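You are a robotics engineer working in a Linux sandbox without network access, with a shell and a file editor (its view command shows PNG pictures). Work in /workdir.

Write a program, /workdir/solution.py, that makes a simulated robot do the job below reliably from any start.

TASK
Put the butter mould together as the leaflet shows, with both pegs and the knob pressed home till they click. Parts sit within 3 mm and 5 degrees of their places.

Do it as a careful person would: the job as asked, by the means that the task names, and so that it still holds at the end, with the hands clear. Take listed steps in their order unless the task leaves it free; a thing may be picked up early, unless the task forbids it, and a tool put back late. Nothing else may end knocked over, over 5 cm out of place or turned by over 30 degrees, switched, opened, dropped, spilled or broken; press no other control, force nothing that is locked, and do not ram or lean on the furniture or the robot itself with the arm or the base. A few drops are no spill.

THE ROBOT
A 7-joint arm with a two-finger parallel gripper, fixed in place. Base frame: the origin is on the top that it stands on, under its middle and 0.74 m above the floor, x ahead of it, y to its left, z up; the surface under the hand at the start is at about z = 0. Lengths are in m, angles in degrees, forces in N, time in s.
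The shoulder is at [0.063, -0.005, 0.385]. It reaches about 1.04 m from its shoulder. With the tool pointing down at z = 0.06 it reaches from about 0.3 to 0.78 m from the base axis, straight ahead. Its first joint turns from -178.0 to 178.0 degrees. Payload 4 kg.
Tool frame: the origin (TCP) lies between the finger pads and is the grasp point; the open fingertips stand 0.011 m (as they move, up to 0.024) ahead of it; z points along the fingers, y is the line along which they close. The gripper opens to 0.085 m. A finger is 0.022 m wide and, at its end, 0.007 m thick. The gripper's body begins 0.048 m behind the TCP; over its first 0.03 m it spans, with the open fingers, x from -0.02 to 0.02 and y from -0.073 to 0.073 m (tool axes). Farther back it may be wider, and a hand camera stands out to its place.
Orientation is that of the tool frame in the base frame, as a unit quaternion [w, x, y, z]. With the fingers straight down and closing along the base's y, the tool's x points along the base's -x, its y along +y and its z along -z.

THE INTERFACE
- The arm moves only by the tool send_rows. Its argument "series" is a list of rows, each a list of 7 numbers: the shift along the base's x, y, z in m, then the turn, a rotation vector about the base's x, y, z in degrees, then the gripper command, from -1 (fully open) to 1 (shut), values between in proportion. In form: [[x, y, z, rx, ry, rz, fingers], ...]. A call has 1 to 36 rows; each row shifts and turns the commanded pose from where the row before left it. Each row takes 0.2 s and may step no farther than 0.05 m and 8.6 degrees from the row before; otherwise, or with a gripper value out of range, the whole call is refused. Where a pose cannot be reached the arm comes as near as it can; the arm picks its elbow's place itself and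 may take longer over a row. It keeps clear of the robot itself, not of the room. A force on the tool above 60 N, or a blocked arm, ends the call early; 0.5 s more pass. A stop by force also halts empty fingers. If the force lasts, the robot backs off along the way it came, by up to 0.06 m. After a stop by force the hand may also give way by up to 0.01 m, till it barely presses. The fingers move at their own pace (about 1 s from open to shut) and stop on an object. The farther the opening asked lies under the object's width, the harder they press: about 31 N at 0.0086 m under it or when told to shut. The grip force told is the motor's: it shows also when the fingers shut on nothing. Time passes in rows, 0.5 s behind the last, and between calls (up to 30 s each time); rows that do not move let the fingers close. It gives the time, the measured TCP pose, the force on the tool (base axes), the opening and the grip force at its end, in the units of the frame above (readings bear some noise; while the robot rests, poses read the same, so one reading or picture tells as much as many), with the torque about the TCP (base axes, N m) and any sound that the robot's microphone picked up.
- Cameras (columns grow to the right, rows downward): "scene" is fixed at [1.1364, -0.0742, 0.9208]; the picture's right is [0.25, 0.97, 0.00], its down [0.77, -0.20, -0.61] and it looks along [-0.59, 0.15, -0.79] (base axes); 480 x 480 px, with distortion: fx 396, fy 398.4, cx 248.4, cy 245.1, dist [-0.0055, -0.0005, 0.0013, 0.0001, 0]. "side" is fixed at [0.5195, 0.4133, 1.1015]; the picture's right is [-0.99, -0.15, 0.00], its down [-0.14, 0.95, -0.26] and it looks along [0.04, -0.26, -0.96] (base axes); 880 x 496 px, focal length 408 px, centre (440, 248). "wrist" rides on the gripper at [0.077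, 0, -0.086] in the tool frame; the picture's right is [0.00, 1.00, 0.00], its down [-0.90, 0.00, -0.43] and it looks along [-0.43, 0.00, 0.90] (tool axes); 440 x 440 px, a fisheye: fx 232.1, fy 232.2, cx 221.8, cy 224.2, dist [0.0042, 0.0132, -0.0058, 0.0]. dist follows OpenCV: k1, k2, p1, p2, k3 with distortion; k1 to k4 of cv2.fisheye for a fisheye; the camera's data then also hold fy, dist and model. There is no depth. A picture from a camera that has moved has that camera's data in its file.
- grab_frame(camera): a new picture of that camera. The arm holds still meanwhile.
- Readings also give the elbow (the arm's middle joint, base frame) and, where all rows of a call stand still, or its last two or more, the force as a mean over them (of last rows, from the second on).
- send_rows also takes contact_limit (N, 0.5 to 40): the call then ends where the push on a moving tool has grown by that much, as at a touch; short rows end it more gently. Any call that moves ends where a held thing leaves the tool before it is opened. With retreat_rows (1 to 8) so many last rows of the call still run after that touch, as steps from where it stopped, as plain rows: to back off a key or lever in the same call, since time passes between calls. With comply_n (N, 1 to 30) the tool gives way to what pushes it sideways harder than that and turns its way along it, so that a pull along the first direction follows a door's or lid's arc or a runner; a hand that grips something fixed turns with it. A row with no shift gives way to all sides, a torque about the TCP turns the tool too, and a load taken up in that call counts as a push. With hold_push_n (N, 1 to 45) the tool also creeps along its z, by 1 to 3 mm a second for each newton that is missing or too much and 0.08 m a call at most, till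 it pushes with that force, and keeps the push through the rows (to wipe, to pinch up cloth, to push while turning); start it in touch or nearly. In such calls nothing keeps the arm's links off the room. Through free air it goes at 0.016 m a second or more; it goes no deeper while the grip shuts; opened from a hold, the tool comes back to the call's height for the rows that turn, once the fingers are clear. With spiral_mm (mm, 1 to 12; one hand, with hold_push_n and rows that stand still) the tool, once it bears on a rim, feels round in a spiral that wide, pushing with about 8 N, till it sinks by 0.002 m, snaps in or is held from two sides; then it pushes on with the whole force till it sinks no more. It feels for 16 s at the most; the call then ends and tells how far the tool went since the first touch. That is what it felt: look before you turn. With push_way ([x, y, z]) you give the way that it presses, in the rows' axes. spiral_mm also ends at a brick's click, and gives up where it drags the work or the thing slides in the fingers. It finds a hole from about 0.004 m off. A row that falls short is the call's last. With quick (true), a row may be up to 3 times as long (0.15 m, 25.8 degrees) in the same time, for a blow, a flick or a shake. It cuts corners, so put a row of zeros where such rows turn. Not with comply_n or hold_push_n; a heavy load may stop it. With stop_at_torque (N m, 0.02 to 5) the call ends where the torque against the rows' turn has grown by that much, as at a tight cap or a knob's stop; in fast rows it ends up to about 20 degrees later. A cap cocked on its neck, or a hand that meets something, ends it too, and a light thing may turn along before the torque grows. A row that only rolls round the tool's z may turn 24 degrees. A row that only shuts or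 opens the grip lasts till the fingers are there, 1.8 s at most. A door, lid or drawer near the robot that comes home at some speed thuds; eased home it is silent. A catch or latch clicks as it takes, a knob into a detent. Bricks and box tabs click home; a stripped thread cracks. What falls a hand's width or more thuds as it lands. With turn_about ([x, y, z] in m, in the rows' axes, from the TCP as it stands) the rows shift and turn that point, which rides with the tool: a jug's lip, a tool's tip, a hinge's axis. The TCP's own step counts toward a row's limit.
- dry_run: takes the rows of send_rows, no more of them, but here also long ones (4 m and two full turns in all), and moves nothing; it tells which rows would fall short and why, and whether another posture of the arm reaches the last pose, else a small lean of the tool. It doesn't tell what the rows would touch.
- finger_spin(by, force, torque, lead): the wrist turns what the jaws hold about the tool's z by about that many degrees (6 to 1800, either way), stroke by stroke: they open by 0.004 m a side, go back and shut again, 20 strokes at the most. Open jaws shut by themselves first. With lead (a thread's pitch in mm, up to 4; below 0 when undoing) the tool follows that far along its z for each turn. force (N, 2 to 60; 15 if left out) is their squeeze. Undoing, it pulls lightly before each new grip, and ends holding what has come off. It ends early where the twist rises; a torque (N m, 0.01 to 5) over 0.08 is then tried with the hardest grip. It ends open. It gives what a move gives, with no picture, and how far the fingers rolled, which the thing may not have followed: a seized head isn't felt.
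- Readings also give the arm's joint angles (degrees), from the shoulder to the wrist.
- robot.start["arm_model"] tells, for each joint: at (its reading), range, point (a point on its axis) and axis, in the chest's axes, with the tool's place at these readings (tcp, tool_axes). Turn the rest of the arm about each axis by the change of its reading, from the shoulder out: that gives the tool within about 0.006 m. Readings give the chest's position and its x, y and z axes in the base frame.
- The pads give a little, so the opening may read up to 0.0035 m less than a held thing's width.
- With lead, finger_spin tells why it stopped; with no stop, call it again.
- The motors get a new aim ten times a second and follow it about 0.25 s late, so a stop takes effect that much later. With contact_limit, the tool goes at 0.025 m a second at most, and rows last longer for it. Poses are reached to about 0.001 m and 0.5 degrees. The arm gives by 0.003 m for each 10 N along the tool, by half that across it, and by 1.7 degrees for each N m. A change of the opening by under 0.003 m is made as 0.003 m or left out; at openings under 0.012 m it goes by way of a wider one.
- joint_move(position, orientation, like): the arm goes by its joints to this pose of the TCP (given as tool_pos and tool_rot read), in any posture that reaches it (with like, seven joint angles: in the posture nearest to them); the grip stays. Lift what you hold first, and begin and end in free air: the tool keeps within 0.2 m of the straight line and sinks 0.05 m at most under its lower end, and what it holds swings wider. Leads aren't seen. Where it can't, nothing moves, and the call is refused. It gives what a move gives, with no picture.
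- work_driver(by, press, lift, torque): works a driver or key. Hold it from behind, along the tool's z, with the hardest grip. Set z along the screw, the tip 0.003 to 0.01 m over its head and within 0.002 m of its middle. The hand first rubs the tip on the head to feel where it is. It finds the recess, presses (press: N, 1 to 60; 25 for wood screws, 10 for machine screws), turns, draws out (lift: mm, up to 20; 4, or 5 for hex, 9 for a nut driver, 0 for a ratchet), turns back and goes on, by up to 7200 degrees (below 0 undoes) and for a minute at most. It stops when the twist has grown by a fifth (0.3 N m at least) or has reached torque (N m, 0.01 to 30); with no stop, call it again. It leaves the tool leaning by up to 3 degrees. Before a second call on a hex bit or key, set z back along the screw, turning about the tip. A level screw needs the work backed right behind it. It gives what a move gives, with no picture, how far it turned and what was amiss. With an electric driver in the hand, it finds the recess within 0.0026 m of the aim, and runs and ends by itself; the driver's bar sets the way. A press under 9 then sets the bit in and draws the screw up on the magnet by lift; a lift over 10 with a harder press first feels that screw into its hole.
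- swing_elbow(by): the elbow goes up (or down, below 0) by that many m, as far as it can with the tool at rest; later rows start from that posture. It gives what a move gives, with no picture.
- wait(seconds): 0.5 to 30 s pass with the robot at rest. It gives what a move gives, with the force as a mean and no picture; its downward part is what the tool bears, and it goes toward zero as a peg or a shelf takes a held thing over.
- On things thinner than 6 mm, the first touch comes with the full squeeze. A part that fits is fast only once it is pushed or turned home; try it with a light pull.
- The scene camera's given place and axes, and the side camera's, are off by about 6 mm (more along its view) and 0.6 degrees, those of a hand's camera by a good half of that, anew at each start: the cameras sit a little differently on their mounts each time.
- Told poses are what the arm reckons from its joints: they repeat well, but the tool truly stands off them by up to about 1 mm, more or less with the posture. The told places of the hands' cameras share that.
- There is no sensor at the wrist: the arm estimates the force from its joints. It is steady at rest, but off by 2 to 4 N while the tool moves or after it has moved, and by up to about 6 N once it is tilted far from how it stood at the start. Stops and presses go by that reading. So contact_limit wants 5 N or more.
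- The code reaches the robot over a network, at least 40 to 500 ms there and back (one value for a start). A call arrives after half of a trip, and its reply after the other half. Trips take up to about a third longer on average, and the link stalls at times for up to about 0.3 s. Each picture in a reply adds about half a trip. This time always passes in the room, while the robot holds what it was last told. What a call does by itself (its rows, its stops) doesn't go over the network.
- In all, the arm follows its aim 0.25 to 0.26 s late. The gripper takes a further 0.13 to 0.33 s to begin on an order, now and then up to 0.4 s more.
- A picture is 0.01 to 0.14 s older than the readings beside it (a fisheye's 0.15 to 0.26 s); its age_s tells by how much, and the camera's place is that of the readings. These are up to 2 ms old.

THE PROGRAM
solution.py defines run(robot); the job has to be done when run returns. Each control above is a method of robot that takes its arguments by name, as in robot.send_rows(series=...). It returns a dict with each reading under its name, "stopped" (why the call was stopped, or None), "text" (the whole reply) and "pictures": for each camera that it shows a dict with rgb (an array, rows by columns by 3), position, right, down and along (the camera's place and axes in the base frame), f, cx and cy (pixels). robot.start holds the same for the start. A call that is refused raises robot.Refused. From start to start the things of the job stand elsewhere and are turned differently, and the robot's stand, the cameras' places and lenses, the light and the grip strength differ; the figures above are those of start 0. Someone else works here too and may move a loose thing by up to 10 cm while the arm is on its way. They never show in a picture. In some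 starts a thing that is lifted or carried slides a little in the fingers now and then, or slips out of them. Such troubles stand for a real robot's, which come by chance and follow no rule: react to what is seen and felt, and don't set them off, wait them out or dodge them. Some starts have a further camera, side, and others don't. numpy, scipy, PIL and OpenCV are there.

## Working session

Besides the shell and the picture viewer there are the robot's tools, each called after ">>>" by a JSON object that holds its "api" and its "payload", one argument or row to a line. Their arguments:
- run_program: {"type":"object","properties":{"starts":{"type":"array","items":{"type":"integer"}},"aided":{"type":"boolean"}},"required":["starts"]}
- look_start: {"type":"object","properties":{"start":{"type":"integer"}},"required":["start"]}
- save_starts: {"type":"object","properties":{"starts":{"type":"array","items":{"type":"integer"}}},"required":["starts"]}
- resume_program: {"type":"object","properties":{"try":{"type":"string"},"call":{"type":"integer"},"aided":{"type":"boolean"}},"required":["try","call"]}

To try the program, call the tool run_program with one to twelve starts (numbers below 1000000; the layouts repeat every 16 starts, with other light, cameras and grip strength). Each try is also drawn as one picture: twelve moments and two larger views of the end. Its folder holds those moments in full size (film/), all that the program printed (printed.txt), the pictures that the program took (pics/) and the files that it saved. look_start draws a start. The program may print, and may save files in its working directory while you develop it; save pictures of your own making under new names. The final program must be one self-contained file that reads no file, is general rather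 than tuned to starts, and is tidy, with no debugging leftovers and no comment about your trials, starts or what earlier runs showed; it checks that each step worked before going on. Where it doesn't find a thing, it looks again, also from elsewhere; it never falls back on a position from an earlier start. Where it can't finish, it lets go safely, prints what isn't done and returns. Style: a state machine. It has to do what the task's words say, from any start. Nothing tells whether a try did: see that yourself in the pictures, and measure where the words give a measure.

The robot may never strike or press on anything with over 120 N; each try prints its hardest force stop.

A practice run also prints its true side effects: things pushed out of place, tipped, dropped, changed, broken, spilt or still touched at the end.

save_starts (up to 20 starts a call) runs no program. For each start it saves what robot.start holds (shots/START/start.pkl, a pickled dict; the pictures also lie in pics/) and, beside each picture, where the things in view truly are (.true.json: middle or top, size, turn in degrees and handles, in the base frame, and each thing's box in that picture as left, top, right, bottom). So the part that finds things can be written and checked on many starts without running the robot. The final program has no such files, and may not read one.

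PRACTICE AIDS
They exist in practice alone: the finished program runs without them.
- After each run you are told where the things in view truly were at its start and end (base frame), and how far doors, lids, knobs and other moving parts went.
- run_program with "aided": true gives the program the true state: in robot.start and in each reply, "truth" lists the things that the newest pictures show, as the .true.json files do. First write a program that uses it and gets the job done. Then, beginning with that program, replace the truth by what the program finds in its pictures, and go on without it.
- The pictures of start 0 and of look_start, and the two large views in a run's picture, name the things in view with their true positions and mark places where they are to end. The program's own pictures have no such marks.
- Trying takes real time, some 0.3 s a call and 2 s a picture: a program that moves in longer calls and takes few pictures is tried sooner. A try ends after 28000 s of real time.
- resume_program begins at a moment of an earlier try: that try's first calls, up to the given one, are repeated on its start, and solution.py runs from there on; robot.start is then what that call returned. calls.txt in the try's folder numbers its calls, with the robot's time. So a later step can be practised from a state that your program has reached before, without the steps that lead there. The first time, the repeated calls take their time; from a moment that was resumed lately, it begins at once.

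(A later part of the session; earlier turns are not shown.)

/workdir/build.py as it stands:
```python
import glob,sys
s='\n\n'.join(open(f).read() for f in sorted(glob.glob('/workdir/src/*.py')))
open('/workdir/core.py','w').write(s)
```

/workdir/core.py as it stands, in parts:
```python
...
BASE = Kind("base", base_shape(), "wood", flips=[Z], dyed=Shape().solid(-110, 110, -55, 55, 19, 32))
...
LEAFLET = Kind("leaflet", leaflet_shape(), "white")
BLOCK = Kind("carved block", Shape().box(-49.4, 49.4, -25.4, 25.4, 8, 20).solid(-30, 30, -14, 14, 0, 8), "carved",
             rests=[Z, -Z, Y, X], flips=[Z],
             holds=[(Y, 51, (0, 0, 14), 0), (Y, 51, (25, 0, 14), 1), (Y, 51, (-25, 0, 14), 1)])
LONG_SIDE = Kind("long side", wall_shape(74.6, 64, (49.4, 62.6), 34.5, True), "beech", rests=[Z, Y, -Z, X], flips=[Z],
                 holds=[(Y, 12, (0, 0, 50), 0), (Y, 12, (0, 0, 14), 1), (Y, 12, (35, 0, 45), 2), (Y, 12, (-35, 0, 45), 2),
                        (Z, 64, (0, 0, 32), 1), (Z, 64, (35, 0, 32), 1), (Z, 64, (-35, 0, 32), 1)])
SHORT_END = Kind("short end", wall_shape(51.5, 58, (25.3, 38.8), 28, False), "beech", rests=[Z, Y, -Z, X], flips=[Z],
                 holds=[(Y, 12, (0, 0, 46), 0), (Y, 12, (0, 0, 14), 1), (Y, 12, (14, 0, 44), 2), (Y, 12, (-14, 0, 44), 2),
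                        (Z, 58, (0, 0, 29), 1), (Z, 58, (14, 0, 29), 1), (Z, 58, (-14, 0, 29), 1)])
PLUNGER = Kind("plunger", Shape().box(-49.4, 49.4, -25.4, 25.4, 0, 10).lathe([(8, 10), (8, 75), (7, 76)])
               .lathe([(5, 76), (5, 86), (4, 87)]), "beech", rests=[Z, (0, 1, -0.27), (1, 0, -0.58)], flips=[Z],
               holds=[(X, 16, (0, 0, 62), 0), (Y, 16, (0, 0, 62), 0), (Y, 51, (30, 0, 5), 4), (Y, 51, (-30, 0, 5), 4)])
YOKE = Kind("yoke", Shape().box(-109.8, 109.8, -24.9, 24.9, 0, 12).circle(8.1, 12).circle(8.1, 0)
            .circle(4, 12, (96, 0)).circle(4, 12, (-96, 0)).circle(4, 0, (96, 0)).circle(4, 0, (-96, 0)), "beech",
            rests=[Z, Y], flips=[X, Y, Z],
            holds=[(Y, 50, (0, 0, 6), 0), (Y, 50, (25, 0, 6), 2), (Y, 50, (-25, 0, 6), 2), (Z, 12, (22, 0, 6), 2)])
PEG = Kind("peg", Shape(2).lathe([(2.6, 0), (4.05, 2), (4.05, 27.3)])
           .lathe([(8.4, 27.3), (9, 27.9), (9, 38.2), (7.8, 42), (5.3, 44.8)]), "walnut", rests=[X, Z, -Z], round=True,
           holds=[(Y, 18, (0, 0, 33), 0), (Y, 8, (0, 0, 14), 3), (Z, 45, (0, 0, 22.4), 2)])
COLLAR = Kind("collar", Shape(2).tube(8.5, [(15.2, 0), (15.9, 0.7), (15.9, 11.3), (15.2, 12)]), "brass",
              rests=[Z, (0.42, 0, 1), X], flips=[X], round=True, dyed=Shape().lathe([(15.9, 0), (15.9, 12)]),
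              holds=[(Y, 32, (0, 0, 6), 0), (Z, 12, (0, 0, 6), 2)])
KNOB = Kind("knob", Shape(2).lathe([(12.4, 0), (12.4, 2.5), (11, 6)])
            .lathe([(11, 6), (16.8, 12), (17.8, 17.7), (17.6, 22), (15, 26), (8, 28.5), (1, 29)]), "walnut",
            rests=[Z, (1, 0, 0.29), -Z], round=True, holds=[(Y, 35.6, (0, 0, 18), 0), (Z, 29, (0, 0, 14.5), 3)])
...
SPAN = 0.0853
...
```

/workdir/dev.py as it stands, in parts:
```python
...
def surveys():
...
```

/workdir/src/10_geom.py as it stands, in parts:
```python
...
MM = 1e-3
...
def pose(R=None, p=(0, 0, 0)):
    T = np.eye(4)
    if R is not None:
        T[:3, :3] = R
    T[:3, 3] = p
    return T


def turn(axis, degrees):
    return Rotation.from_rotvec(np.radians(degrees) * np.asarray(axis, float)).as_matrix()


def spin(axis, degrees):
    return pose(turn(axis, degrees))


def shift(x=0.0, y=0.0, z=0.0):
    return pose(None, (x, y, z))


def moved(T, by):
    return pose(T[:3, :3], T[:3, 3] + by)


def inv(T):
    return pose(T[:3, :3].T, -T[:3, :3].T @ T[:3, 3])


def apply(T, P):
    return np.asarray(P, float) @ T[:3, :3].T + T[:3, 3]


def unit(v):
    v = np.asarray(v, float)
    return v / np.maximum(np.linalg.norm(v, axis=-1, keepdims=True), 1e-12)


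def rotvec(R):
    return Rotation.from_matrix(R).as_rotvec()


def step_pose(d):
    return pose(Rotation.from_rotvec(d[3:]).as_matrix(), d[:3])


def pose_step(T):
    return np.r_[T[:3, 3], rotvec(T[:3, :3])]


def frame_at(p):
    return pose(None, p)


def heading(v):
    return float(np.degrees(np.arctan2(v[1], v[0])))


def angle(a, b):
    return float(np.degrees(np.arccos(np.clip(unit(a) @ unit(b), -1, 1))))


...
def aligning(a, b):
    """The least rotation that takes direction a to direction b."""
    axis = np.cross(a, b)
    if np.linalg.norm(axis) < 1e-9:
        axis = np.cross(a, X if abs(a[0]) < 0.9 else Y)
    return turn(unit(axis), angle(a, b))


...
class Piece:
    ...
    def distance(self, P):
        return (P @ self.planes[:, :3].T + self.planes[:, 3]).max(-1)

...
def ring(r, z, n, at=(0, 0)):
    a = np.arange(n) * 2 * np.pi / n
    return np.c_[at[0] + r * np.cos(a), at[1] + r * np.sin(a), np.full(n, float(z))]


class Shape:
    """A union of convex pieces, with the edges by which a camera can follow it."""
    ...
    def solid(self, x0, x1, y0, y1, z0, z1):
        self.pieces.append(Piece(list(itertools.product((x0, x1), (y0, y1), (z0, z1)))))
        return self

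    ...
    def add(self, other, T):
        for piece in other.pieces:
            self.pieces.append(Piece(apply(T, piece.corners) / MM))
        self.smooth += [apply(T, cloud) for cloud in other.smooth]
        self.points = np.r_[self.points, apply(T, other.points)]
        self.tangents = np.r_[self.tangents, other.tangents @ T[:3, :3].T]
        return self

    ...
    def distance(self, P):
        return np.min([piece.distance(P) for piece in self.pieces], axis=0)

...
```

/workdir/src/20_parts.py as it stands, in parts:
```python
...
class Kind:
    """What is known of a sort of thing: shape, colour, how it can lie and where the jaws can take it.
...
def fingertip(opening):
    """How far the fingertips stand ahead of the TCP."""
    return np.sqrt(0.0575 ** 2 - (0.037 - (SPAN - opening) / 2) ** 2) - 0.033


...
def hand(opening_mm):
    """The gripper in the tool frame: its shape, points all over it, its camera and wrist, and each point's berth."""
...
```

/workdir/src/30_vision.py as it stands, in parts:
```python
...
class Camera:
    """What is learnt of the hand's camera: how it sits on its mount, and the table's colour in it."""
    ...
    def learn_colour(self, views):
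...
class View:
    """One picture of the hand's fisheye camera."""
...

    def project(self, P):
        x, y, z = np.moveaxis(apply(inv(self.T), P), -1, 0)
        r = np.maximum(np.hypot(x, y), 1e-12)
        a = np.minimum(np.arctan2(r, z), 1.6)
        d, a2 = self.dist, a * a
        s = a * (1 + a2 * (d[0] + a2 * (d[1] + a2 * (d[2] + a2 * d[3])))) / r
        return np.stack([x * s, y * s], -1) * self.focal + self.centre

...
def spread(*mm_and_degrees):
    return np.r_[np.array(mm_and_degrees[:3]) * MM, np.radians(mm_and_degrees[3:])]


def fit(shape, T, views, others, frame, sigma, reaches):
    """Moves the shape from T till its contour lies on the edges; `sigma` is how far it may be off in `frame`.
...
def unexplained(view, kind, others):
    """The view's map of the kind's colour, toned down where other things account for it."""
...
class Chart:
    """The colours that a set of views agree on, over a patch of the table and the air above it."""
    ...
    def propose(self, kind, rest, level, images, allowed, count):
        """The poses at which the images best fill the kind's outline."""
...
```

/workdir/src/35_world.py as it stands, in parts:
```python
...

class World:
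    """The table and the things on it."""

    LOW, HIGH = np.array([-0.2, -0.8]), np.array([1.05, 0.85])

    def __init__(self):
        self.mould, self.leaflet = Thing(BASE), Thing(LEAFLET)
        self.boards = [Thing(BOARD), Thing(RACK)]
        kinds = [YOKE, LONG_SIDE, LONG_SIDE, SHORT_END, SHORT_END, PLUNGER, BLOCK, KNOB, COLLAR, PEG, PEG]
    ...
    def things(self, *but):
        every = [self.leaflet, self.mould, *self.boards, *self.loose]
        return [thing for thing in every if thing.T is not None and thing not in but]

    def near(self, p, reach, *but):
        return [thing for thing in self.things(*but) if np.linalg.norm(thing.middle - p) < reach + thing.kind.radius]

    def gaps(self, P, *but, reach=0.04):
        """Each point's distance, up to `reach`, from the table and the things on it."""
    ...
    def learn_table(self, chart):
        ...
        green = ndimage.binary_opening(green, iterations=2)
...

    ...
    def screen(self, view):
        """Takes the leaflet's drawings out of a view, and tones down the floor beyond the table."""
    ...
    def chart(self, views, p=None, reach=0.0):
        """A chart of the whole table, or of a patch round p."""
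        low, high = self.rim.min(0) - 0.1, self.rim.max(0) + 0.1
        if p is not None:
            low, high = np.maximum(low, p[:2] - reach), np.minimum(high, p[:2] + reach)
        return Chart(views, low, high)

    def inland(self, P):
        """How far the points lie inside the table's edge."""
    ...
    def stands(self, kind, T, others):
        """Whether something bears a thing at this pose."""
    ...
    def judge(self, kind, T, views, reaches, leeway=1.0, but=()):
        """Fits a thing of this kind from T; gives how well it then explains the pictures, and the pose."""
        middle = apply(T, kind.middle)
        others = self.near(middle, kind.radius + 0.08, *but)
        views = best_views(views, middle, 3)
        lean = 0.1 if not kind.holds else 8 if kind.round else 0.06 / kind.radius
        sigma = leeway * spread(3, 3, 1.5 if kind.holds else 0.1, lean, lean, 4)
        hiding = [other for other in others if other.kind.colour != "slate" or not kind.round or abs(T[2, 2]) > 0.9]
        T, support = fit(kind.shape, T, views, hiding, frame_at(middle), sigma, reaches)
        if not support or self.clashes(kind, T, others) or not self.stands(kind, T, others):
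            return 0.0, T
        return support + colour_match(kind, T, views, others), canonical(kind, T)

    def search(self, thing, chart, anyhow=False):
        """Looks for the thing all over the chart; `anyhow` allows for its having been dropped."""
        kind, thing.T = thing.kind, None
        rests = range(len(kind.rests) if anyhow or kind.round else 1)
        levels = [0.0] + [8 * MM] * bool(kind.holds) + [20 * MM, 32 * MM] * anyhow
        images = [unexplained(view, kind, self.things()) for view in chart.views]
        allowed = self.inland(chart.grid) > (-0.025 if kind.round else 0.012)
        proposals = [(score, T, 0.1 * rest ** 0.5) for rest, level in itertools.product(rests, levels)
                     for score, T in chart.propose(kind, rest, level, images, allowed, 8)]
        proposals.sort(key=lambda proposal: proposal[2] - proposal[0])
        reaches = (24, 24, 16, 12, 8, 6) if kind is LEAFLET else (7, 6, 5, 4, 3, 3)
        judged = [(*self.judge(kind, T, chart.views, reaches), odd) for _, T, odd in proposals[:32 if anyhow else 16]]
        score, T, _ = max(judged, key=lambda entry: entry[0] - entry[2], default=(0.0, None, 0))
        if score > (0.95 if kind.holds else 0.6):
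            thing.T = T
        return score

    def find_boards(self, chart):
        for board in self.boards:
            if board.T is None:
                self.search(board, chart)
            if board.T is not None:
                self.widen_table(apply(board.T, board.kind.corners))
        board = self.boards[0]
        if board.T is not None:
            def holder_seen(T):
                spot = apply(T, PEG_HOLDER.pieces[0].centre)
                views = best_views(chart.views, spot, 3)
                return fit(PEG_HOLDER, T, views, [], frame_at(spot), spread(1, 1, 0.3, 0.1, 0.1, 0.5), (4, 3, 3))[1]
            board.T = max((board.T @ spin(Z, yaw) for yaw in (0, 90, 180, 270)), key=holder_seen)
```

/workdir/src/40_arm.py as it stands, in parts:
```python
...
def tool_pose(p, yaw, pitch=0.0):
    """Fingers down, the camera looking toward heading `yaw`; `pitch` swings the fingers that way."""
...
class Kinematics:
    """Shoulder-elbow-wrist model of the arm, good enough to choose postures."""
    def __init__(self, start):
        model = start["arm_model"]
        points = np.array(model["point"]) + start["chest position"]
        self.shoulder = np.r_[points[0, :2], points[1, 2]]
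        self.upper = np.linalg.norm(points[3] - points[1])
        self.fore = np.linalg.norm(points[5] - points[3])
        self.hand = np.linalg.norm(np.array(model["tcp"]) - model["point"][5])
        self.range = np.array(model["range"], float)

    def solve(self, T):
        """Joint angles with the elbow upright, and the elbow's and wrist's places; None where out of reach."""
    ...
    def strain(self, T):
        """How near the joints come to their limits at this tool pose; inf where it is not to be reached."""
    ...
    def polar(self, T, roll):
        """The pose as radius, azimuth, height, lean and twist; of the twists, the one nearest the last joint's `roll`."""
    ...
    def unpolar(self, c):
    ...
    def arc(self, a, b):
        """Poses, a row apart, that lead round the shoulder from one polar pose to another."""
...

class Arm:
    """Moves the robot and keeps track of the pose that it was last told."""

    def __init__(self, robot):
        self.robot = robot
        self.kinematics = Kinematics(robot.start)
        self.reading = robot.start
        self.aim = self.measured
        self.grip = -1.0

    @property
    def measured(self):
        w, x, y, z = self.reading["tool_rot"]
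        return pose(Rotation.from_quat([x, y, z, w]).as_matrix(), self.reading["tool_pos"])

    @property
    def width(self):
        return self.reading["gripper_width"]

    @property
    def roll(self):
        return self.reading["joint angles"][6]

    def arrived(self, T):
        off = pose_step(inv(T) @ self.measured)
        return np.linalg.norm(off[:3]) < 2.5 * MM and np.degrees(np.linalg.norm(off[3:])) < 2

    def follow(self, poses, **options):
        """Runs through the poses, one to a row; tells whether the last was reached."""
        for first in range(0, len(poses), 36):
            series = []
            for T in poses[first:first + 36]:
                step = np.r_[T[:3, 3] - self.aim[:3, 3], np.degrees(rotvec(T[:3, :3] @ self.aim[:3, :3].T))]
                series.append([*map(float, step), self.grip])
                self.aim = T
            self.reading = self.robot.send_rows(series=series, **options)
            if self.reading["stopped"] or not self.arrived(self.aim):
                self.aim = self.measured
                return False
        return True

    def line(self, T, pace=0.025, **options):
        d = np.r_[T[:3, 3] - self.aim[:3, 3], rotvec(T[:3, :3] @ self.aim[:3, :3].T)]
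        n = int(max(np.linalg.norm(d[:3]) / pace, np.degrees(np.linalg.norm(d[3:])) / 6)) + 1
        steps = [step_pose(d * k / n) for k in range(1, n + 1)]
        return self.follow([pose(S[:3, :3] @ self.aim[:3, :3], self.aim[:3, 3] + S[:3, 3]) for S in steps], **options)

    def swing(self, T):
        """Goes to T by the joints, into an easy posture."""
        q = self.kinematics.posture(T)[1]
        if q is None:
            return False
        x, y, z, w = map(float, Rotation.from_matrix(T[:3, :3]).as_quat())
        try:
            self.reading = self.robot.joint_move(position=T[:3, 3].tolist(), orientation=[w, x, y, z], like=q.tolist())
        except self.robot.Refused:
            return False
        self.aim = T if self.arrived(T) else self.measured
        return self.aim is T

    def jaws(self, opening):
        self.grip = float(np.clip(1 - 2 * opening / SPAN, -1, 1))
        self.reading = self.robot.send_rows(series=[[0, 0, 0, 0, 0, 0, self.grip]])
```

```bash
cd /workdir; python - <<'E'
p='src/40_arm.py'; s=open(p).read()
a=s.index('class Arm')
s=s[:a]+'''class Arm:
    """Moves the robot and keeps track of the pose that it was last told."""

    def __init__(self, robot):
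        self.robot = robot
        self.kinematics = Kinematics(robot.start)
        self.reading = robot.start
        self.aim = self.measured
        self.grip = -1.0
        self.clicked = False

    @property
    def measured(self):
        w, x, y, z = self.reading["tool_rot"]
        return pose(Rotation.from_quat([x, y, z, w]).as_matrix(), self.reading["tool_pos"])

    @property
    def width(self):
        return self.reading["gripper_width"]

    @property
    def roll(self):
        return self.reading["joint angles"][6]

    def arrived(self, T):
        off = pose_step(inv(T) @ self.measured)
        return np.linalg.norm(off[:3]) < 2.5 * MM and np.degrees(np.linalg.norm(off[3:])) < 2

    def send(self, series, **options):
        self.reading = self.robot.send_rows(series=[[*map(float, row), self.grip] for row in series], **options)
        self.clicked |= "click" in self.reading["text"]

    def follow(self, poses, **options):
        """Runs through the poses, one to a row, and comes to rest; tells whether the last was reached."""
        poses = poses + poses[-1:]
        for first in range(0, len(poses), 36):
            series = []
            for T in poses[first:first + 36]:
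                series.append(np.r_[T[:3, 3] - self.aim[:3, 3], np.degrees(rotvec(T[:3, :3] @ self.aim[:3, :3].T))])
                self.aim = T
            self.send(series, **options)
            if self.reading["stopped"] or not self.arrived(self.aim):
                self.aim = self.measured
                return False
        return True

    def line(self, T, pace=0.02, **options):
        d = np.r_[T[:3, 3] - self.aim[:3, 3], rotvec(T[:3, :3] @ self.aim[:3, :3].T)]
        n = int(max(np.linalg.norm(d[:3]) / pace, np.degrees(np.linalg.norm(d[3:])) / 5)) + 1
        steps = [step_pose(d * k / n) for k in range(1, n + 1)]
        return self.follow([pose(S[:3, :3] @ self.aim[:3, :3], self.aim[:3, 3] + S[:3, 3]) for S in steps], **options)

    def rise(self, by, pace=0.01):
        return self.line(moved(self.aim, by * Z), pace)

    def push_down(self, force, **options):
        self.send([np.zeros(6)] * 4, hold_push_n=force, push_way=[0, 0, -1], **options)
        self.aim = self.measured

    def swing(self, T):
        """Goes to T by the joints, into the posture with the elbow upright."""
        x, y, z, w = map(float, Rotation.from_matrix(T[:3, :3]).as_quat())
        try:
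            self.reading = self.robot.joint_move(position=T[:3, 3].tolist(), orientation=[w, x, y, z],
                                                 like=self.kinematics.solve(T)[0].tolist())
        except self.robot.Refused:
            return False
        self.aim = T if self.arrived(T) else self.measured
        return self.aim is T

    def raise_elbow(self):
        """Brings back an elbow that has drifted to one side."""
        upright = self.kinematics.solve(self.aim)
        if upright and np.linalg.norm(upright[1] - self.reading["elbow"]) > 0.09:
            try:
                self.reading = self.robot.swing_elbow(by=0.1)
            except self.robot.Refused:
                pass

    def jaws(self, opening):
        self.grip = float(np.clip(1 - 2 * opening / SPAN, -1, 1))
        self.send([np.zeros(6)])
'''
open(p,'w').write(s)

p='src/35_world.py'; s=open(p).read()
a=s.index('    def search(self'); b=s.index('    def find_boards')
s=s[:a]+'''    def search(self, thing, chart, anyhow=False):
        """The best (score, pose) for the thing all over the chart; `anyhow` allows for its having been dropped."""
        kind = thing.kind
        rests = range(len(kind.rests) if anyhow or kind.round else 1)
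        levels = [0.0] + [8 * MM] * bool(kind.holds) + [20 * MM, 32 * MM, 50 * MM, 96 * MM] * anyhow
        images = [unexplained(view, kind, self.things(thing)) for view in chart.views]
        allowed = self.inland(chart.grid) > (-0.025 if kind.round else 0.012)
        proposals = [(score, T, 0.1 * rest ** 0.5) for rest, level in itertools.product(rests, levels)
                     for score, T in chart.propose(kind, rest, level, images, allowed, 8)]
        proposals.sort(key=lambda proposal: proposal[2] - proposal[0])
        reaches = (24, 24, 16, 12, 8, 6) if kind is LEAFLET else (7, 6, 5, 4, 3, 3)
        judged = [(*self.judge(kind, T, chart.views, reaches, but=[thing]), odd)
                  for _, T, odd in proposals[:48 if anyhow else 16]]
        return max(judged, key=lambda entry: entry[0] - 0.3 * entry[2], default=(0.0, None))[:2]

    def find(self, thing, chart, anyhow=False):
        score, T = self.search(thing, chart, anyhow)
        thing.T = T if score > (0.7 if thing.kind.holds else 0.6) else None

    def track(self, thing, views, closely=False, anyhow=False):
        """Follows a part from where it was last seen, and looks round about where it no longer is; gives the score."""
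        kind, middle = thing.kind, thing.middle
        score, T = self.judge(kind, thing.T, views, (7, 6, 5, 4, 3, 3), but=[thing])
        for reach, enough in ((0.025, np.inf if closely or kind.round else 1.3), (0.15, 1.05)):
            if score < enough:
                found = self.search(thing, self.chart(views, middle, reach + kind.radius), anyhow)
                if found[0] > score + 0.02:
                    score, T = found
        if score > 0.8:
            thing.T = self.levelled(kind, T, views, [thing])
        elif closely or score < 0.5:
            thing.T = None
        return score

    def levelled(self, kind, T, views, but):
        """Where a thing lies flat on the table or a board, its pose fitted with that in mind."""
        for rest, flip in itertools.product(kind.rests, kind.flips):
            up = T[:3, :3] @ flip[:3, :3] @ rest[2, :3]
            if np.abs(rest[2, :3]).max() > 0.999 and angle(up, Z) < (7 if kind.round else 2.5):
                middle = apply(T, kind.middle)
                flat = frame_at(middle) @ pose(aligning(up, Z)) @ frame_at(-middle) @ T
                lowest = apply(flat, kind.corners)[:, 2].min()
                level = min(LEVELS, key=lambda z: abs(z - lowest))
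                if abs(level - lowest) < 3.5 * MM:
                    others = [other for other in self.near(middle, kind.radius + 0.08, *but) if other.kind.holds]
                    return fit(kind.shape, moved(flat, (level - lowest) * Z), views, others, frame_at(middle),
                               spread(2, 2, 0.02, 0.01, 0.01, 2), (3, 3, 2.5, 2.5))[0]
        return T

'''+s[b:]
s=s.replace("                self.search(board, chart)","                self.find(board, chart)")
s=s.replace("class World:",'''LEVELS = (0.0, 8 * MM, 16 * MM)


class World:''')
s=s.replace('''        if p is not None:
            low, high = np.maximum(low, p[:2] - reach), np.minimum(high, p[:2] + reach)
''','''        if p is not None:
            low, high = p[:2] - reach, p[:2] + reach
''')
open(p,'w').write(s)
E
cat > src/45_plan.py <<'E'
# ---------------------------------------------------------------- choosing grips and ways

TILT_LIMIT = 56
BACK = 0.07
MARGINS = ((5 * MM, 0.0), (3.3 * MM, 0.7), (2.2 * MM, 2.0))
REGRIP = 12.0

Plan = collections.namedtuple("Plan", "cost grip width tool opening direct")
Stance = collections.namedtuple("Stance", "cost tool opening")
NOWHERE = Stance(np.inf, None, None)


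def crowding(gap):
    """The cost of passing a thing at this distance."""
    return np.where(gap > 0.9 * MM, (3 * MM / np.clip(gap, 0.9 * MM, 6 * MM)) ** 2 - 0.25, np.inf)


def leaning(tools):
    tilt = np.degrees(np.arccos(np.clip(-tools[..., 2, 2], -1, 1)))
    return np.where(tilt < TILT_LIMIT, (tilt / 25) ** 2, np.inf)


def tip_corners(openings):
    """The corners of both fingertips (tool frame) for each of the openings."""
    corners = [(np.full_like(openings, x), side * (openings / 2 + y), fingertip(openings))
               for x in (-11 * MM, 0, 11 * MM) for y in (0, 7 * MM) for side in (-1, 1)]
    return np.moveaxis(np.array(corners), -1, 0)


@functools.lru_cache(maxsize=None)
def grips(kind):
    """Every way to hold a kind of thing: the tool's poses in its frame, the widths between the pads, the costs."""
    found = []
    offsets = (0, 3, -3, 6, -6) if kind.round else (0,)
    for axis, width, point, awkward in kind.holds:
        _, skin, berth = hand(round(width) + 2)
        skin = np.r_[skin[(berth > 0) & (berth < 8 * MM)], skin[berth == 10 * MM][::3]]
        for side, degrees, offset in itertools.product((1, -1), np.arange(0, 360, 7.5), offsets):
            z = turn(axis, degrees) @ np.roll(axis, 1)
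            R = np.c_[np.cross(side * axis, z), side * axis, z]
            for bite, shallow in ((2, 4.0), (4, 2.0), (7, 0.7), (11, 0.2), (16, 0.0)):
                G = pose(R, np.array(point) * MM + R @ (offset * MM, 0, bite * MM - fingertip(width * MM)))
                inside = apply(inv(G), kind.skin)
                depth = fingertip(width * MM) - inside[np.abs(inside[:, 0]) < 11 * MM, 2].min()
                if depth > 38 * MM or kind.shape.distance(apply(G, skin)).min() < 1.5 * MM:
                    break
                found.append((G, width * MM, awkward + shallow + (offset / 6) ** 2 + max(0, depth / MM - 26) / 6))
    return tuple(map(np.array, zip(*found)))


@functools.lru_cache(maxsize=None)
def table_costs(kind):
    """For each rest and grip, the cost of that grip on a bare table."""
    G, widths, _ = grips(kind)
    costs = []
    for rest in kind.rests:
        tools = (rest @ kind.symmetries)[None] @ G[:, None]
        heights = np.einsum("gsj,gpj->gsp", tools[..., 2, :3], tip_corners(widths)) + tools[..., 2, 3:]
        steady = np.abs(rest[2, :3]).max() > 0.999 or kind is not COLLAR
        costs.append((leaning(tools) + crowding(heights.min(2))).min(1) + (0 if steady else np.inf))
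    return np.array(costs)


@functools.lru_cache(maxsize=None)
def onward_costs(kind):
    """For each rest, the cost of getting a thing that lies so on a bare table upright, by regripping if need be."""
    table, own = table_costs(kind), grips(kind)[2]
    upright = leaning((kind.symmetries[None] @ grips(kind)[0][:, None])).min(1)
    onward = (table + own + upright).min(1)
    for _ in kind.rests:
        onward = np.minimum(onward, (table + own + (table + onward[:, None]).min(0)).min(1) + REGRIP)
    return onward


class Planner:
    """Chooses grips, places and ways that keep the hand clear of things and within the arm's reach."""

    def __init__(self, world, kinematics):
        self.world, self.kinematics = world, kinematics

    def clearance(self, tools, opening, *but):
        _, skin, berth = hand(round(opening / MM))
        return (self.world.gaps(np.array([apply(T, skin) for T in tools]), *but) - berth).min()

    def stance(self, tool, width, part):
        """What it costs to work at this pose, coming or going open along the fingers and shut straight up."""
        back = [tool @ shift(z=-d) for d in (0, 0.012, 0.03, BACK)]
        up = [moved(tool, d * Z) for d in (0, 0.012, 0.03, 0.06, 0.12)]
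        cost = self.kinematics.strain(tool) + 0.5 * max(self.kinematics.strain(T) for T in (back[-1], up[-1]))
        if np.isinf(cost):
            return NOWHERE
        shut, best = self.clearance(up[:-1], width, part), NOWHERE
        for margin, tight in MARGINS:
            if tight + crowding(shut) < best.cost:
                opening = width + 2 * margin
                room = tight + float(crowding(min(shut, self.clearance(back, opening, part))))
                best = min(best, Stance(room, tool, opening), key=lambda stance: stance.cost)
        return best._replace(cost=best.cost + cost + float(leaning(tool)))

    def bounds(self, part, poses, extra, G, widths):
        """The tool poses of each grip on the part at each of its poses, and for each a cost that it can't go under."""
        tools = poses[None] @ G[:, None]
        least = leaning(tools) + extra
        g, s = np.nonzero(np.isfinite(least))
        for k in range(0, len(g), 4000):
            i, j = g[k:k + 4000], s[k:k + 4000]
            tips = np.concatenate([tip_corners(widths[i] + more) for more in (0, 2 * MARGINS[-1][0])], axis=1)
            P = np.einsum("nij,npj->npi", tools[i, j, :3, :3], tips) + tools[i, j, None, :3, 3]
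            least[i, j] += crowding(self.world.gaps(P, part, reach=6 * MM).min(1))
        return tools, least

    def best_stance(self, part, tools, least, extra, width, limit):
        best = NOWHERE
        for k in np.argsort(least):
            if not least[k] < min(limit, best.cost - 0.1):
                break
            stance = self.stance(tools[k], width, part)
            if stance.cost + extra[k] < best.cost:
                best = stance._replace(cost=stance.cost + extra[k])
        return best

    def goal_poses(self, step):
        """The poses at which the part may be let go, and what letting go early costs."""
        early = step.clicks if len(step.clicks) else np.zeros(1)
        poses = [self.world.mould.T @ shift(z=z) @ step.T @ step.kind.symmetries for z in early]
        return np.concatenate(poses), np.repeat(early / (7 * MM), len(poses[0]))

    def fetch(self, part, step, T=None, shunned=()):
        """The best grip on the part: one that takes it to its place, or else to the table for a better one."""
        kind = part.kind
        G, widths, own = grips(kind)
        own = own + sum(4.0 * (np.abs(G - grip).max((1, 2)) < 0.14) for grip in shunned)
        poses = (part.T if T is None else T) @ kind.symmetries
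        picks, pick_least = self.bounds(part, poses, 0.0, G, widths)
        usable = np.flatnonzero(np.isfinite(pick_least.min(1)))
        G, widths, own, picks, pick_least = (array[usable] for array in (G, widths, own, picks, pick_least))
        detour = (table_costs(kind)[:, usable] + onward_costs(kind)[:, None]).min(0) + REGRIP
        goals, early = self.goal_poses(step)
        puts, put_least = self.bounds(part, goals, early if step.kind is kind else np.inf, G, widths)
        least = own + pick_least.min(1) + np.minimum(put_least.min(1), detour)
        best = None
        for g in np.argsort(least)[:400]:
            limit = best.cost - 0.2 if best else np.inf
            if not least[g] < limit:
                break
            pick = self.best_stance(part, picks[g], pick_least[g], np.zeros(len(poses)), widths[g],
                                    limit - least[g] + pick_least[g].min())
            left = limit - own[g] - pick.cost if pick.tool is not None else -np.inf
            put = self.best_stance(part, puts[g], put_least[g], early, widths[g], min(left, detour[g]))
            if min(put.cost, detour[g]) < left:
                best = Plan(own[g] + pick.cost + min(put.cost, detour[g]), G[g], widths[g], pick.tool, pick.opening,
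                            put.cost < detour[g])
        return best

    def put(self, part, grip, width, poses, extra):
        """The best stance for letting go of a held part at one of these poses."""
        tools, least = self.bounds(part, poses, extra, grip[None], np.array([width]))
        return self.best_stance(part, tools[0], least[0], extra, width, np.inf)

    def lay_down(self, part, grip, width, step):
        """The best stance for laying a held part on a free spot of the table, to take it up anew."""
        kind = part.kind
        spots = np.array([(x, y, 0.012) for x in np.arange(0.1, 0.7, 0.02) for y in np.arange(-0.35, 0.6, 0.02)])
        around = spots[:, None] + ring(kind.radius + 0.03, 0, 12)
        free = np.min([np.minimum(thing.distance(spots), thing.distance(around).min(1) + 0.03)
                       for thing in self.world.things(part) + [self.world.stand]], axis=0)
        free = np.minimum(free, self.world.inland(spots) - kind.radius + 0.03)
        radius = np.linalg.norm(spots[:, :2] - self.kinematics.shoulder[:2], axis=1)
        merit = np.minimum(free, 0.11) - 0.4 * np.abs(radius - 0.45) - 0.04 * np.linalg.norm(spots - part.middle, axis=1)
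        options = []
        for k in np.argsort(-merit)[:60:15]:
            for rest, onward, steady in zip(kind.rests, onward_costs(kind), np.isfinite(table_costs(kind)).any(1)):
                for yaw in range(0, 360, 45) if steady and np.isfinite(onward) else ():
                    T = shift(*spots[k, :2]) @ spin(Z, yaw) @ rest
                    stance = self.put(part, grip, width, T @ kind.symmetries, np.zeros(len(kind.symmetries)))
                    options += [(stance.cost + onward, stance, T)] * (stance.tool is not None)
            if options:
                break
        options.sort(key=lambda option: option[0])
        for _, stance, T in options[:6]:
            if step.kind is not kind or self.fetch(part, step, T):
                return stance
        return options[0][1] if options else NOWHERE

    def route(self, A, roll, B, points, *but):
        """Poses that lead from A up, round and down to B, as low as is safe for these points of the tool frame."""
        K = self.kinematics
        a, b = K.polar(A, roll), K.polar(B, K.solve(B)[0][6])
        for height in np.arange(max(a[2], b[2]), 0.45, 0.02):
            up, over = np.r_[a[:2], height, a[3:]], np.r_[b[:2], height, b[3:]]
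            across = [K.unpolar(up)] + K.arc(up, over)
            if self.world.gaps(np.array([apply(T, points) for T in across]), *but).min() > 0.022:
                reachable = all(np.isfinite(K.strain(T)) for T in across[1:])
                return K.arc(a, up), across[1:] if reachable else None, K.arc(over, b)
        return K.arc(a, np.r_[a[:2], max(a[2], 0.3), a[3:]]), None, [B]
E
cat > src/50_job.py <<'E'
# ---------------------------------------------------------------- the job

class Job:
    """The state machine: each state is a method that does one thing, checks it, and gives the next state."""

    SURVEY = ((0.52, -25), (0.45, -45), (0.56, -5), (0.45, 15), (0.38, 40), (0.36, 65), (0.36, 90))
    PATIENCE = 14

    def __init__(self, robot):
        self.robot, self.arm = robot, Arm(robot)
        self.camera, self.world = Camera(), World()
        self.planner = Planner(self.world, self.arm.kinematics)
        self.eye = apply(inv(self.arm.measured), robot.start["pictures"]["wrist"]["position"])
        self.placed, self.visits = [], collections.Counter()
        self.step = self.part = self.plan = self.grip = self.stance = None
        self.views, self.shunned, self.dropped = [], [], False

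    def run(self):
        state = self.survey
        while state:
            self.visits[state.__name__] += 1
            state = self.give_up() if self.visits[state.__name__] > self.PATIENCE else state()

    # ---- looking and moving

    def picture(self):
        shot = self.robot.grab_frame(camera="wrist")["pictures"]["wrist"]
        view = View(shot, self.camera, self.arm.measured, self.arm.width)
        return view if self.world.edges is None else self.world.screen(view)

    def holding(self):
        return self.grip is not None and -5 * MM < self.arm.width - self.plan.width < 4 * MM

    def travel(self, T):
        """Takes the hand, with what it holds, to T by a safe way."""
        points, but = hand(round(self.arm.width / MM))[1][::2], []
        if self.grip is not None:
            points, but = np.r_[points, apply(inv(self.grip), self.part.kind.skin[::3])], [self.part]
        if self.arm.kinematics.solve(T) is None:
            return False
        up, across, down = self.planner.route(self.arm.aim, self.arm.roll, T, points, *but)
        if across:
            there = self.arm.follow(up + across + down)
        else:
            there = self.arm.follow(up) and self.arm.swing(down[0]) and self.arm.follow(down)
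        if there:
            self.arm.raise_elbow()
        return there

    def vantage(self, p, distance, aside=0.0, yaw=0.0, pitch=0.0):
        """A free tool pose from which the camera sees p at about this distance, with the given turn and lean if it can."""
        azimuth = heading(p - self.arm.kinematics.shoulder)
        options = []
        for more, swing, lean in itertools.product((0, 0.04, 0.08), (0, 45, -45, 90, -90, 180), (0, 15, -15, 30)):
            R = tool_pose((0, 0, 0), azimuth + yaw + swing, pitch + lean)[:3, :3]
            T = pose(R, p - R @ (self.eye + (distance + more) * unit((-0.15, aside, 1))))
            options.append((self.arm.kinematics.strain(T) + more / 0.02 + abs(swing) / 45 + abs(lean) / 20, T))
        for cost, T in sorted(options, key=lambda option: option[0]):
            if np.isfinite(cost) and self.planner.clearance([T], SPAN) > 0.02:
                return T
        return None

    def look_from(self, poses):
        return [self.picture() for T in poses if T is not None and self.travel(T)]

    def look_at(self, p, distance=0.19):
        """Two views of a spot, from either side; each new look at it is taken from somewhere else."""
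        yaw = (0, 40, -40, 80, -80)[(self.visits["locate"] + self.visits["search"] - 1) % 5]
        return self.look_from([self.vantage(p, distance, aside, yaw) for aside in (-0.28, 0.28)])

    def look_round(self):
        """Views of the whole table, from a little elsewhere each time."""
        shift_by = (0, 1, -1)[(self.visits["survey"] + self.visits["search"] - 1) % 3]
        K = self.arm.kinematics
        return self.look_from([K.unpolar(np.r_[radius + 0.05 * shift_by, azimuth + 8 * shift_by, 0.37 if azimuth < -10 else 0.33,
                                               0, 0, 0, 180]) for radius, azimuth in self.SURVEY])

    def sight_mould(self, views):
        """Fits the mould to the views; looks for it in them where it has been moved."""
        world, mould = self.world, self.world.mould
        others = world.near(mould.middle, 0.2, mould)
        for attempt in range(2):
            T, support = fit(mould.kind.shape, mould.T, views, others, frame_at(mould.middle),
                             spread(2, 2, 0.3, 0.05, 0.05, 1), (6, 5, 4, 3, 2.5, 2.5))
            if support > 0.33:
                mould.T = T
                return True
            if attempt == 0:
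                score, T = world.search(mould, world.chart(views, mould.middle, 0.28))
                if score < 0.6:
                    break
                mould.T = min((T @ flip for flip in BASE.flips), key=lambda T: angle(T[:3, 0], mould.T[:3, 0]))
        return False

    def sight_part(self, views):
        """Finds how the part sits in the fingers; tells whether it was made out."""
        kind, views = self.part.kind, [view.from_hand() for view in views]
        pads = shift(z=fingertip(self.plan.width) - 10 * MM)
        T, support = fit(kind.shape, inv(self.grip), views, [], pads, spread(0.3, 0.3, 0.15, 0.2, 0.2, 0.5), (3, 3, 2.5, 2.5))
        self.grip = inv(T)
        self.part.T = self.arm.measured @ T
        return support > 0.25

    def hover(self, height):
        """The tool pose that holds the part this high over its place."""
        mould = self.world.mould.T
        return mould @ shift(z=height) @ self.goal @ self.grip

    def height(self):
        """How high over its place the held part stands."""
        return (self.arm.measured[:3, 3] - self.hover(0)[:3, 3]) @ self.world.mould.T[:3, 2]

    # ---- states

    def survey(self):
        arm, world, camera = self.arm, self.world, self.camera
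        arm.line(moved(arm.aim, max(0.4 - arm.aim[2, 3], 0) * Z))
        arm.swing(arm.kinematics.unpolar(np.r_[self.SURVEY[0], 0.37, 0, 0, 0, 180]))
        views = self.look_round()
        if len(views) < 3:
            return self.survey
        camera.learn_colour(views)
        chart = Chart(views, world.LOW, world.HIGH, 6 * MM)
        world.learn_table(chart)
        world.find(world.leaflet, chart)
        self.views = [world.screen(view) for view in views]
        world.find(world.mould, world.chart(views))
        if world.mould.T is None:
            return self.survey
        world.mould.T = calibrate(camera, BASE.shape, world.mould.T, views)
        chart = world.chart(views)
        world.find_boards(chart)
        for part in world.loose:
            world.find(part, chart)
        return self.calibrate

    def calibrate(self):
        mould = self.world.mould
        views = self.look_from([self.vantage(mould.middle, 0.2, 0, yaw) for yaw in (-120, -40, 40, 120)])
        if len(views) < 2 or not self.sight_mould(views):
            return self.survey
        mould.T = calibrate(self.camera, BASE.shape, mould.T, views)
        return self.choose

    def choose(self):
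        if len(self.placed) == len(STEPS):
            return self.finish
        self.visits.clear()
        self.step, self.shunned, self.dropped = STEPS[len(self.placed)], [], False
        self.part = min((part for part in self.world.loose if part.kind is self.step.kind),
                        key=lambda part: np.inf if part.T is None else np.linalg.norm(part.middle[:2]))
        return self.locate

    def locate(self):
        world, part = self.world, self.part
        if part.T is None:
            return self.search
        spot = part.middle
        self.views = self.look_at(spot)
        if not self.views:
            return self.search
        world.track(part, self.views, closely=True, anyhow=self.dropped)
        if part.T is None:
            self.last_seen = spot
            return self.search
        if np.linalg.norm(part.middle - spot) > 0.04:
            return self.locate
        for other in world.loose:
            if other is not part and other.T is not None and other.distance(part.middle) < part.kind.radius + 0.04:
                world.track(other, self.views)
        return self.plan_grip

    def search(self):
        world = self.world
        views = self.look_round()
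        if views:
            chart = world.chart(views)
            for part in world.loose:
                if part.T is not None and world.judge(part.kind, part.T, views, (7, 6, 5, 4, 3, 3), but=[part])[0] < 0.6:
                    part.T = None
            for part in world.loose:
                if part.T is None:
                    world.find(part, chart, anyhow=self.dropped and part is self.part)
        return self.locate

    def plan_grip(self):
        self.plan = self.planner.fetch(self.part, self.step, shunned=self.shunned)
        return self.approach if self.plan else self.locate

    def approach(self):
        arm, world, part, plan = self.arm, self.world, self.part, self.plan
        if not self.travel(plan.tool @ shift(z=-BACK)):
            self.shunned.append(plan.grip)
            return self.locate
        view = self.picture()
        others = [other for other in world.near(part.middle, part.kind.radius + 0.08, part) if other.kind.holds]
        score, T = world.judge(part.kind, part.T, [view], (5, 4, 3, 3), leeway=0.3, but=[part])
        if score < 0.8 or np.linalg.norm(apply(T, part.kind.middle) - part.middle) > 3.5 * MM:
            return self.locate
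        T = fit(part.kind.shape, part.T, [view], others, frame_at(part.middle), spread(1, 1, 0.03, 0.02, 0.02, 1), (4, 3, 2.5, 2.5))[0]
        self.plan = plan._replace(tool=T @ inv(part.T) @ plan.tool)
        part.T = T
        return self.grasp

    def grasp(self):
        arm, plan = self.arm, self.plan
        arm.jaws(plan.opening)
        there = arm.line(plan.tool @ shift(z=-0.045)) and arm.line(plan.tool, 3 * MM, contact_limit=8)
        if there or np.linalg.norm(arm.measured[:3, 3] - plan.tool[:3, 3]) < 1.5 * MM:
            arm.jaws(0)
            self.grip = plan.grip
            if self.holding():
                return self.lift
            self.grip = None
            arm.jaws(plan.opening)
        self.shunned.append(plan.grip)
        arm.line(plan.tool @ shift(z=-BACK), 8 * MM)
        arm.jaws(SPAN)
        return self.locate

    def lift(self):
        arm = self.arm
        if not (arm.rise(0.024, 4 * MM) and arm.rise(0.05) and self.holding()):
            return self.recover
        self.views = [self.picture()]
        self.sight_part(self.views)
        return self.carry if self.plan.direct else self.lay_down

    def carry(self):
        planner, mould = self.planner, self.world.mould
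        self.stance = planner.put(self.part, self.grip, self.plan.width, *planner.goal_poses(self.step))
        if self.stance.tool is None:
            return self.lay_down
        release = inv(mould.T) @ self.stance.tool @ inv(self.grip)
        self.early = apply(release, self.step.kind.middle)[2] - apply(self.step.T, self.step.kind.middle)[2]
        self.goal = shift(z=-self.early) @ release
        if not (self.travel(self.hover(self.step.depth + 0.045)) and self.holding()):
            return self.recover
        return self.align

    def align(self):
        arm = self.arm
        for above in (0.045, 0.006, 0.006):
            if not (arm.line(self.hover(self.step.depth + above), 8 * MM) and self.holding()):
                return self.recover
            view = self.picture()
            self.sight_part([view])
            self.sight_mould([view])
        return self.insert

    def insert(self):
        arm, step = self.arm, self.step
        arm.clicked = False
        arm.line(self.hover(step.depth + 0.004))
        arm.line(self.hover(self.early or -2 * MM), 2 * MM, contact_limit=8)
        enough = max(self.early, 14 * MM if step.kind is PEG else 7 * MM if len(step.clicks) else 0) + 2 * MM
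        if self.holding() and self.height() > enough:
            arm.push_down(10, spiral_mm=3)
            if self.height() < step.depth - 2 * MM and self.height() > enough:
                arm.line(moved(arm.aim, ((self.early or -2 * MM) - self.height()) * Z), 2 * MM, contact_limit=10)
        if not self.holding():
            return self.recover
        if self.height() < enough:
            return self.release
        arm.rise(step.depth + 0.02 - self.height(), 5 * MM)
        return self.align

    def release(self):
        arm = self.arm
        self.part.T = arm.measured @ inv(self.grip)
        self.let_go(self.stance.opening)
        return self.press if len(self.step.clicks) else self.check

    def let_go(self, opening):
        arm = self.arm
        arm.jaws(opening)
        self.grip = None
        arm.line(arm.aim @ shift(z=-BACK), 8 * MM)
        arm.jaws(SPAN)

    def press(self):
        arm, step, mould = self.arm, self.step, self.world.mould
        top = apply(mould.T @ step.T, (0, 0, step.kind.corners[:, 2].max() + fingertip(0)))
        tools = [tool_pose(top, heading(mould.T[:3, 0]) + yaw) for yaw in range(0, 360, 30)]
        tool = min(tools, key=lambda T: arm.kinematics.strain(T) + crowding(self.planner.clearance([T], 0, self.part))
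                   + 0.002 * angle(T[:3, 0], arm.aim[:3, 0]))
        if not self.travel(moved(tool, 0.045 * Z)):
            return self.press
        arm.jaws(0)
        arm.line(moved(tool, 0.02 * Z))
        arm.line(moved(tool, -0.018 * Z), 1.2 * MM, contact_limit=40)
        proud = arm.measured[2, 3] - top[2]
        print("press", proud, arm.clicked)
        arm.line(moved(tool, 0.05 * Z), 8 * MM)
        arm.jaws(SPAN)
        return self.check

    def check(self):
        world, step = self.world, self.step
        self.placed.append(step)
        world.loose.remove(self.part)
        shape = copy.deepcopy(world.mould.kind.shape).add(step.kind.shape, step.T)
        world.mould.kind = Kind("mould", shape, "wood", flips=[Z], dyed=Shape().solid(-110, 110, -55, 55, 19, 32))
        return self.choose

    def lay_down(self):
        arm, part = self.arm, self.part
        stance = self.planner.lay_down(part, self.grip, self.plan.width, self.step)
        if stance.tool is None:
            return self.give_up
        if not (self.travel(moved(stance.tool, 0.03 * Z)) and self.holding()):
            return self.recover
        arm.line(moved(stance.tool, -3 * MM * Z), 2 * MM, contact_limit=6)
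        part.T = arm.measured @ inv(self.grip)
        self.let_go(stance.opening)
        return self.locate

    def recover(self):
        arm = self.arm
        if self.holding():
            return self.carry
        self.part.T = arm.measured @ inv(self.grip)
        self.part.T = moved(self.part.T, (0.015 - self.part.middle[2]) * Z)
        self.grip, self.dropped = None, True
        arm.rise(0.05)
        arm.jaws(SPAN)
        return self.locate

    def finish(self):
        self.arm.rise(0.08)
        print("The butter mould is put together.")

    def give_up(self):
        print("Not done:", ", ".join(step.kind.name for step in STEPS[len(self.placed):]))


def run(robot):
    Job(robot).run()
E
python - <<'E'
p='/workdir/src/30_vision.py'; s=open(p).read()
s=s.replace('''    def project(self, P):''','''    def from_hand(self):
        """The same view with the tool frame in place of the base frame."""
        view = copy.copy(self)
        view.told = inv(self.tool) @ self.told
        return view

    def project(self, P):''')
open(p,'w').write(s)
p='/workdir/src/10_geom.py'; s=open(p).read()
s='import collections\n'+s
open(p,'w').write(s)
E
cat > t6.py <<'E'
from dev import *
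import time,sys
np.set_printoptions(precision=3,suppress=True,linewidth=200)
S=surveys()
for kd in (BLOCK,LONG_SIDE,SHORT_END,PLUNGER,YOKE,PEG,COLLAR,KNOB):
    t0=time.time(); g=grips(kd); print(kd.name,len(g[0]),onward_costs(kd),'%.1fs'%(time.time()-t0))
for k in map(int,sys.argv[1:]):
    Ts,edges,mount=pickle.load(open('v/world%d.pkl'%k,'rb'))
    W=World(); W.edges=edges
    for th,T in zip([W.leaflet,W.mould]+W.boards+W.loose,Ts):
        th.T=T
        if T is not None and th.kind.holds: th.T=W.levelled(th.kind,T,[],[th])
    P=Planner(W,Kinematics(S[k][0])); out=[]
    for st in STEPS:
        part=min((p for p in W.loose if p.kind is st.kind),key=lambda p:np.inf if p.T is None else np.linalg.norm(p.middle[:2]))
        t0=time.time()
        pl=P.fetch(part,st) if part.T is not None else None
        out.append('%s:'%st.kind.name[:3]+('%.1f/%d%s%s'%(pl.cost,angle(pl.tool[:3,2],-Z),'' if pl.direct else 'R','' if pl.opening-pl.width>.009 else 'n') if pl else 'NONE' if part.T is not None else '?')+'(%.0fs)'%(time.time()-t0))
        W.loose.remove(part)
        W.mould.kind=Kind("mould",copy.deepcopy(W.mould.kind.shape).add(st.kind.shape,st.T),"wood",flips=[Z])
    print(k,' '.join(out),flush=True)
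E
python build.py; export OMP_NUM_THREADS=1; (timeout 500 python t6.py 0 1 2 3 4 5 6 7 > v/o1.txt 2>&1 & timeout 500 python t6.py 8 9 10 11 12 13 14 15 > v/o2.txt 2>&1; wait); cat v/o1.txt; tail -n +9 v/o2.txt
```

```text
carved block 1006 [0.7     inf   inf 6.922] 0.3s
long side 1306 [ 0.2      inf 29.656  8.272] 0.7s
short end 1436 [ 0.2      inf 29.357  8.066] 0.7s
plunger 1254 [ 1.7   19.301    inf] 0.6s
yoke 984 [ 4. inf] 0.3s
peg 6300 [10.525  0.2   36.05 ] 2.8s
collar 4800 [4.      inf 7.501] 6.6s
knob 4800 [ 0.2    5.093 30.212] 2.4s
0 car:4.8/0(0s) lon:0.2/0(0s) lon:0.4/0(0s) sho:3.0/0(2s) sho:3.8/7(1s) plu:1.9/0(0s) yok:11.2/15(0s) peg:1.8/0(5s) peg:27.8/2R(0s) col:5.9/17(2s) kno:0.2/0(2s)
1 car:NONE(0s) lon:0.2/0(0s) lon:0.3/0(0s) sho:3.1/0(2s) sho:4.1/7(2s) plu:1.7/3(0s) yok:11.2/15(0s) peg:28.7/15R(1s) peg:10.2/39(3s) col:5.7/14(3s) kno:0.2/0(2s)
2 car:6.6/0(0s) lon:0.2/0(0s) lon:0.6/0(0s) sho:3.3/7(1s) sho:4.0/7(1s) plu:2.2/7(0s) yok:11.7/14(0s) peg:29.5/7R(1s) peg:9.1/31(4s) col:5.2/7(2s) kno:0.3/0(2s)
3 car:4.7/0(0s) lon:0.2/0(0s) lon:0.2/0(0s) sho:2.7/0(1s) sho:3.4/7(1s) plu:1.9/0(0s) yok:11.2/15(0s) peg:29.5/9R(2s) peg:15.6/35(2s) col:5.3/14(2s) kno:0.3/0(1s)
4 car:6.7/0n(0s) lon:0.3/0(0s) lon:0.5/0(0s) sho:3.0/0(1s) sho:3.4/7(1s) plu:1.8/7(0s) yok:11.7/14(0s) peg:2.1/7(4s) peg:21.7/35n(1s) col:5.6/4(1s) kno:0.5/0(1s)
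5 car:4.7/1(0s) lon:0.2/0(0s) lon:0.4/7(0s) sho:3.7/7(1s) sho:4.5/15(1s) plu:1.9/0(0s) yok:11.3/15(0s) peg:1.8/0(3s) peg:24.7/0R(1s) col:5.8/5(1s) kno:0.3/0(1s)
6 car:7.9/7(0s) lon:0.2/0(0s) lon:0.6/0(0s) sho:3.5/7(1s) sho:4.1/14(1s) plu:1.8/7(0s) yok:12.2/14(0s) peg:33.1/13R(1s) peg:27.1/1R(1s) col:4.9/0(1s) kno:0.5/7(1s)
7 car:4.8/0(0s) lon:0.2/0(0s) lon:0.5/0(0s) sho:2.9/0(1s) sho:4.1/15(0s) plu:1.7/0(0s) yok:11.0/14(0s) peg:35.6/8R(2s) peg:27.5/15R(1s) col:5.3/0(2s) kno:0.5/0(2s)
8 car:5.2/0(0s) lon:0.2/0(0s) lon:0.6/0(0s) sho:3.5/7(1s) sho:4.3/14(1s) plu:1.8/7(0s) yok:11.7/14(0s) peg:29.0/15R(1s) peg:13.3/51(1s) col:4.7/0(1s) kno:0.3/0(2s)
9 car:6.1/7(0s) lon:0.4/0(0s) lon:0.5/7(0s) sho:3.9/14(1s) sho:4.9/22(1s) plu:1.8/7(0s) yok:NONE(0s) peg:29.2/1R(3s) peg:26.0/15R(1s) col:11.4/8(1s) kno:0.3/2(2s)
10 car:7.4/7(0s) lon:0.2/0(0s) lon:0.5/0(0s) sho:3.6/7(1s) sho:4.5/15(1s) plu:1.8/0(0s) yok:11.7/14(0s) peg:30.8/8R(2s) peg:?(0s) col:4.8/0(1s) kno:0.6/7(2s)
11 car:5.0/0(0s) lon:0.2/0(0s) lon:0.5/0(0s) sho:2.8/0(1s) sho:3.5/7(1s) plu:1.7/0(0s) yok:8.3/7(0s) peg:1.8/0(4s) peg:14.3/42(1s) col:7.1/4(1s) kno:0.2/0(1s)
12 car:4.9/0(0s) lon:0.2/0(0s) lon:0.6/0(0s) sho:2.7/0(1s) sho:3.5/7(0s) plu:1.7/0(0s) yok:11.0/14(0s) peg:28.7/15R(2s) peg:26.0/3R(1s) col:4.6/0(1s) kno:0.6/7(2s)
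13 car:6.5/7(0s) lon:0.4/0(0s) lon:0.7/7(0s) sho:2.7/0(1s) sho:3.0/0(0s) plu:1.8/7(0s) yok:11.1/14(0s) peg:27.6/0R(1s) peg:33.6/15R(2s) col:4.7/0(1s) kno:0.2/0(2s)
14 car:5.8/0(0s) lon:0.5/0(0s) lon:0.5/7(0s) sho:3.9/7(1s) sho:4.7/14(1s) plu:2.0/0(0s) yok:11.3/15(0s) peg:?(0s) peg:?(0s) col:5.7/14(2s) kno:0.3/0(1s)
15 car:11.8/16(0s) lon:0.4/7(0s) lon:0.5/7(0s) sho:3.8/7(1s) sho:2.6/0(1s) plu:2.0/0(0s) yok:NONE(0s) peg:27.7/13R(1s) peg:26.4/6R(1s) col:5.2/0(2s) kno:0.3/0(1s)
```

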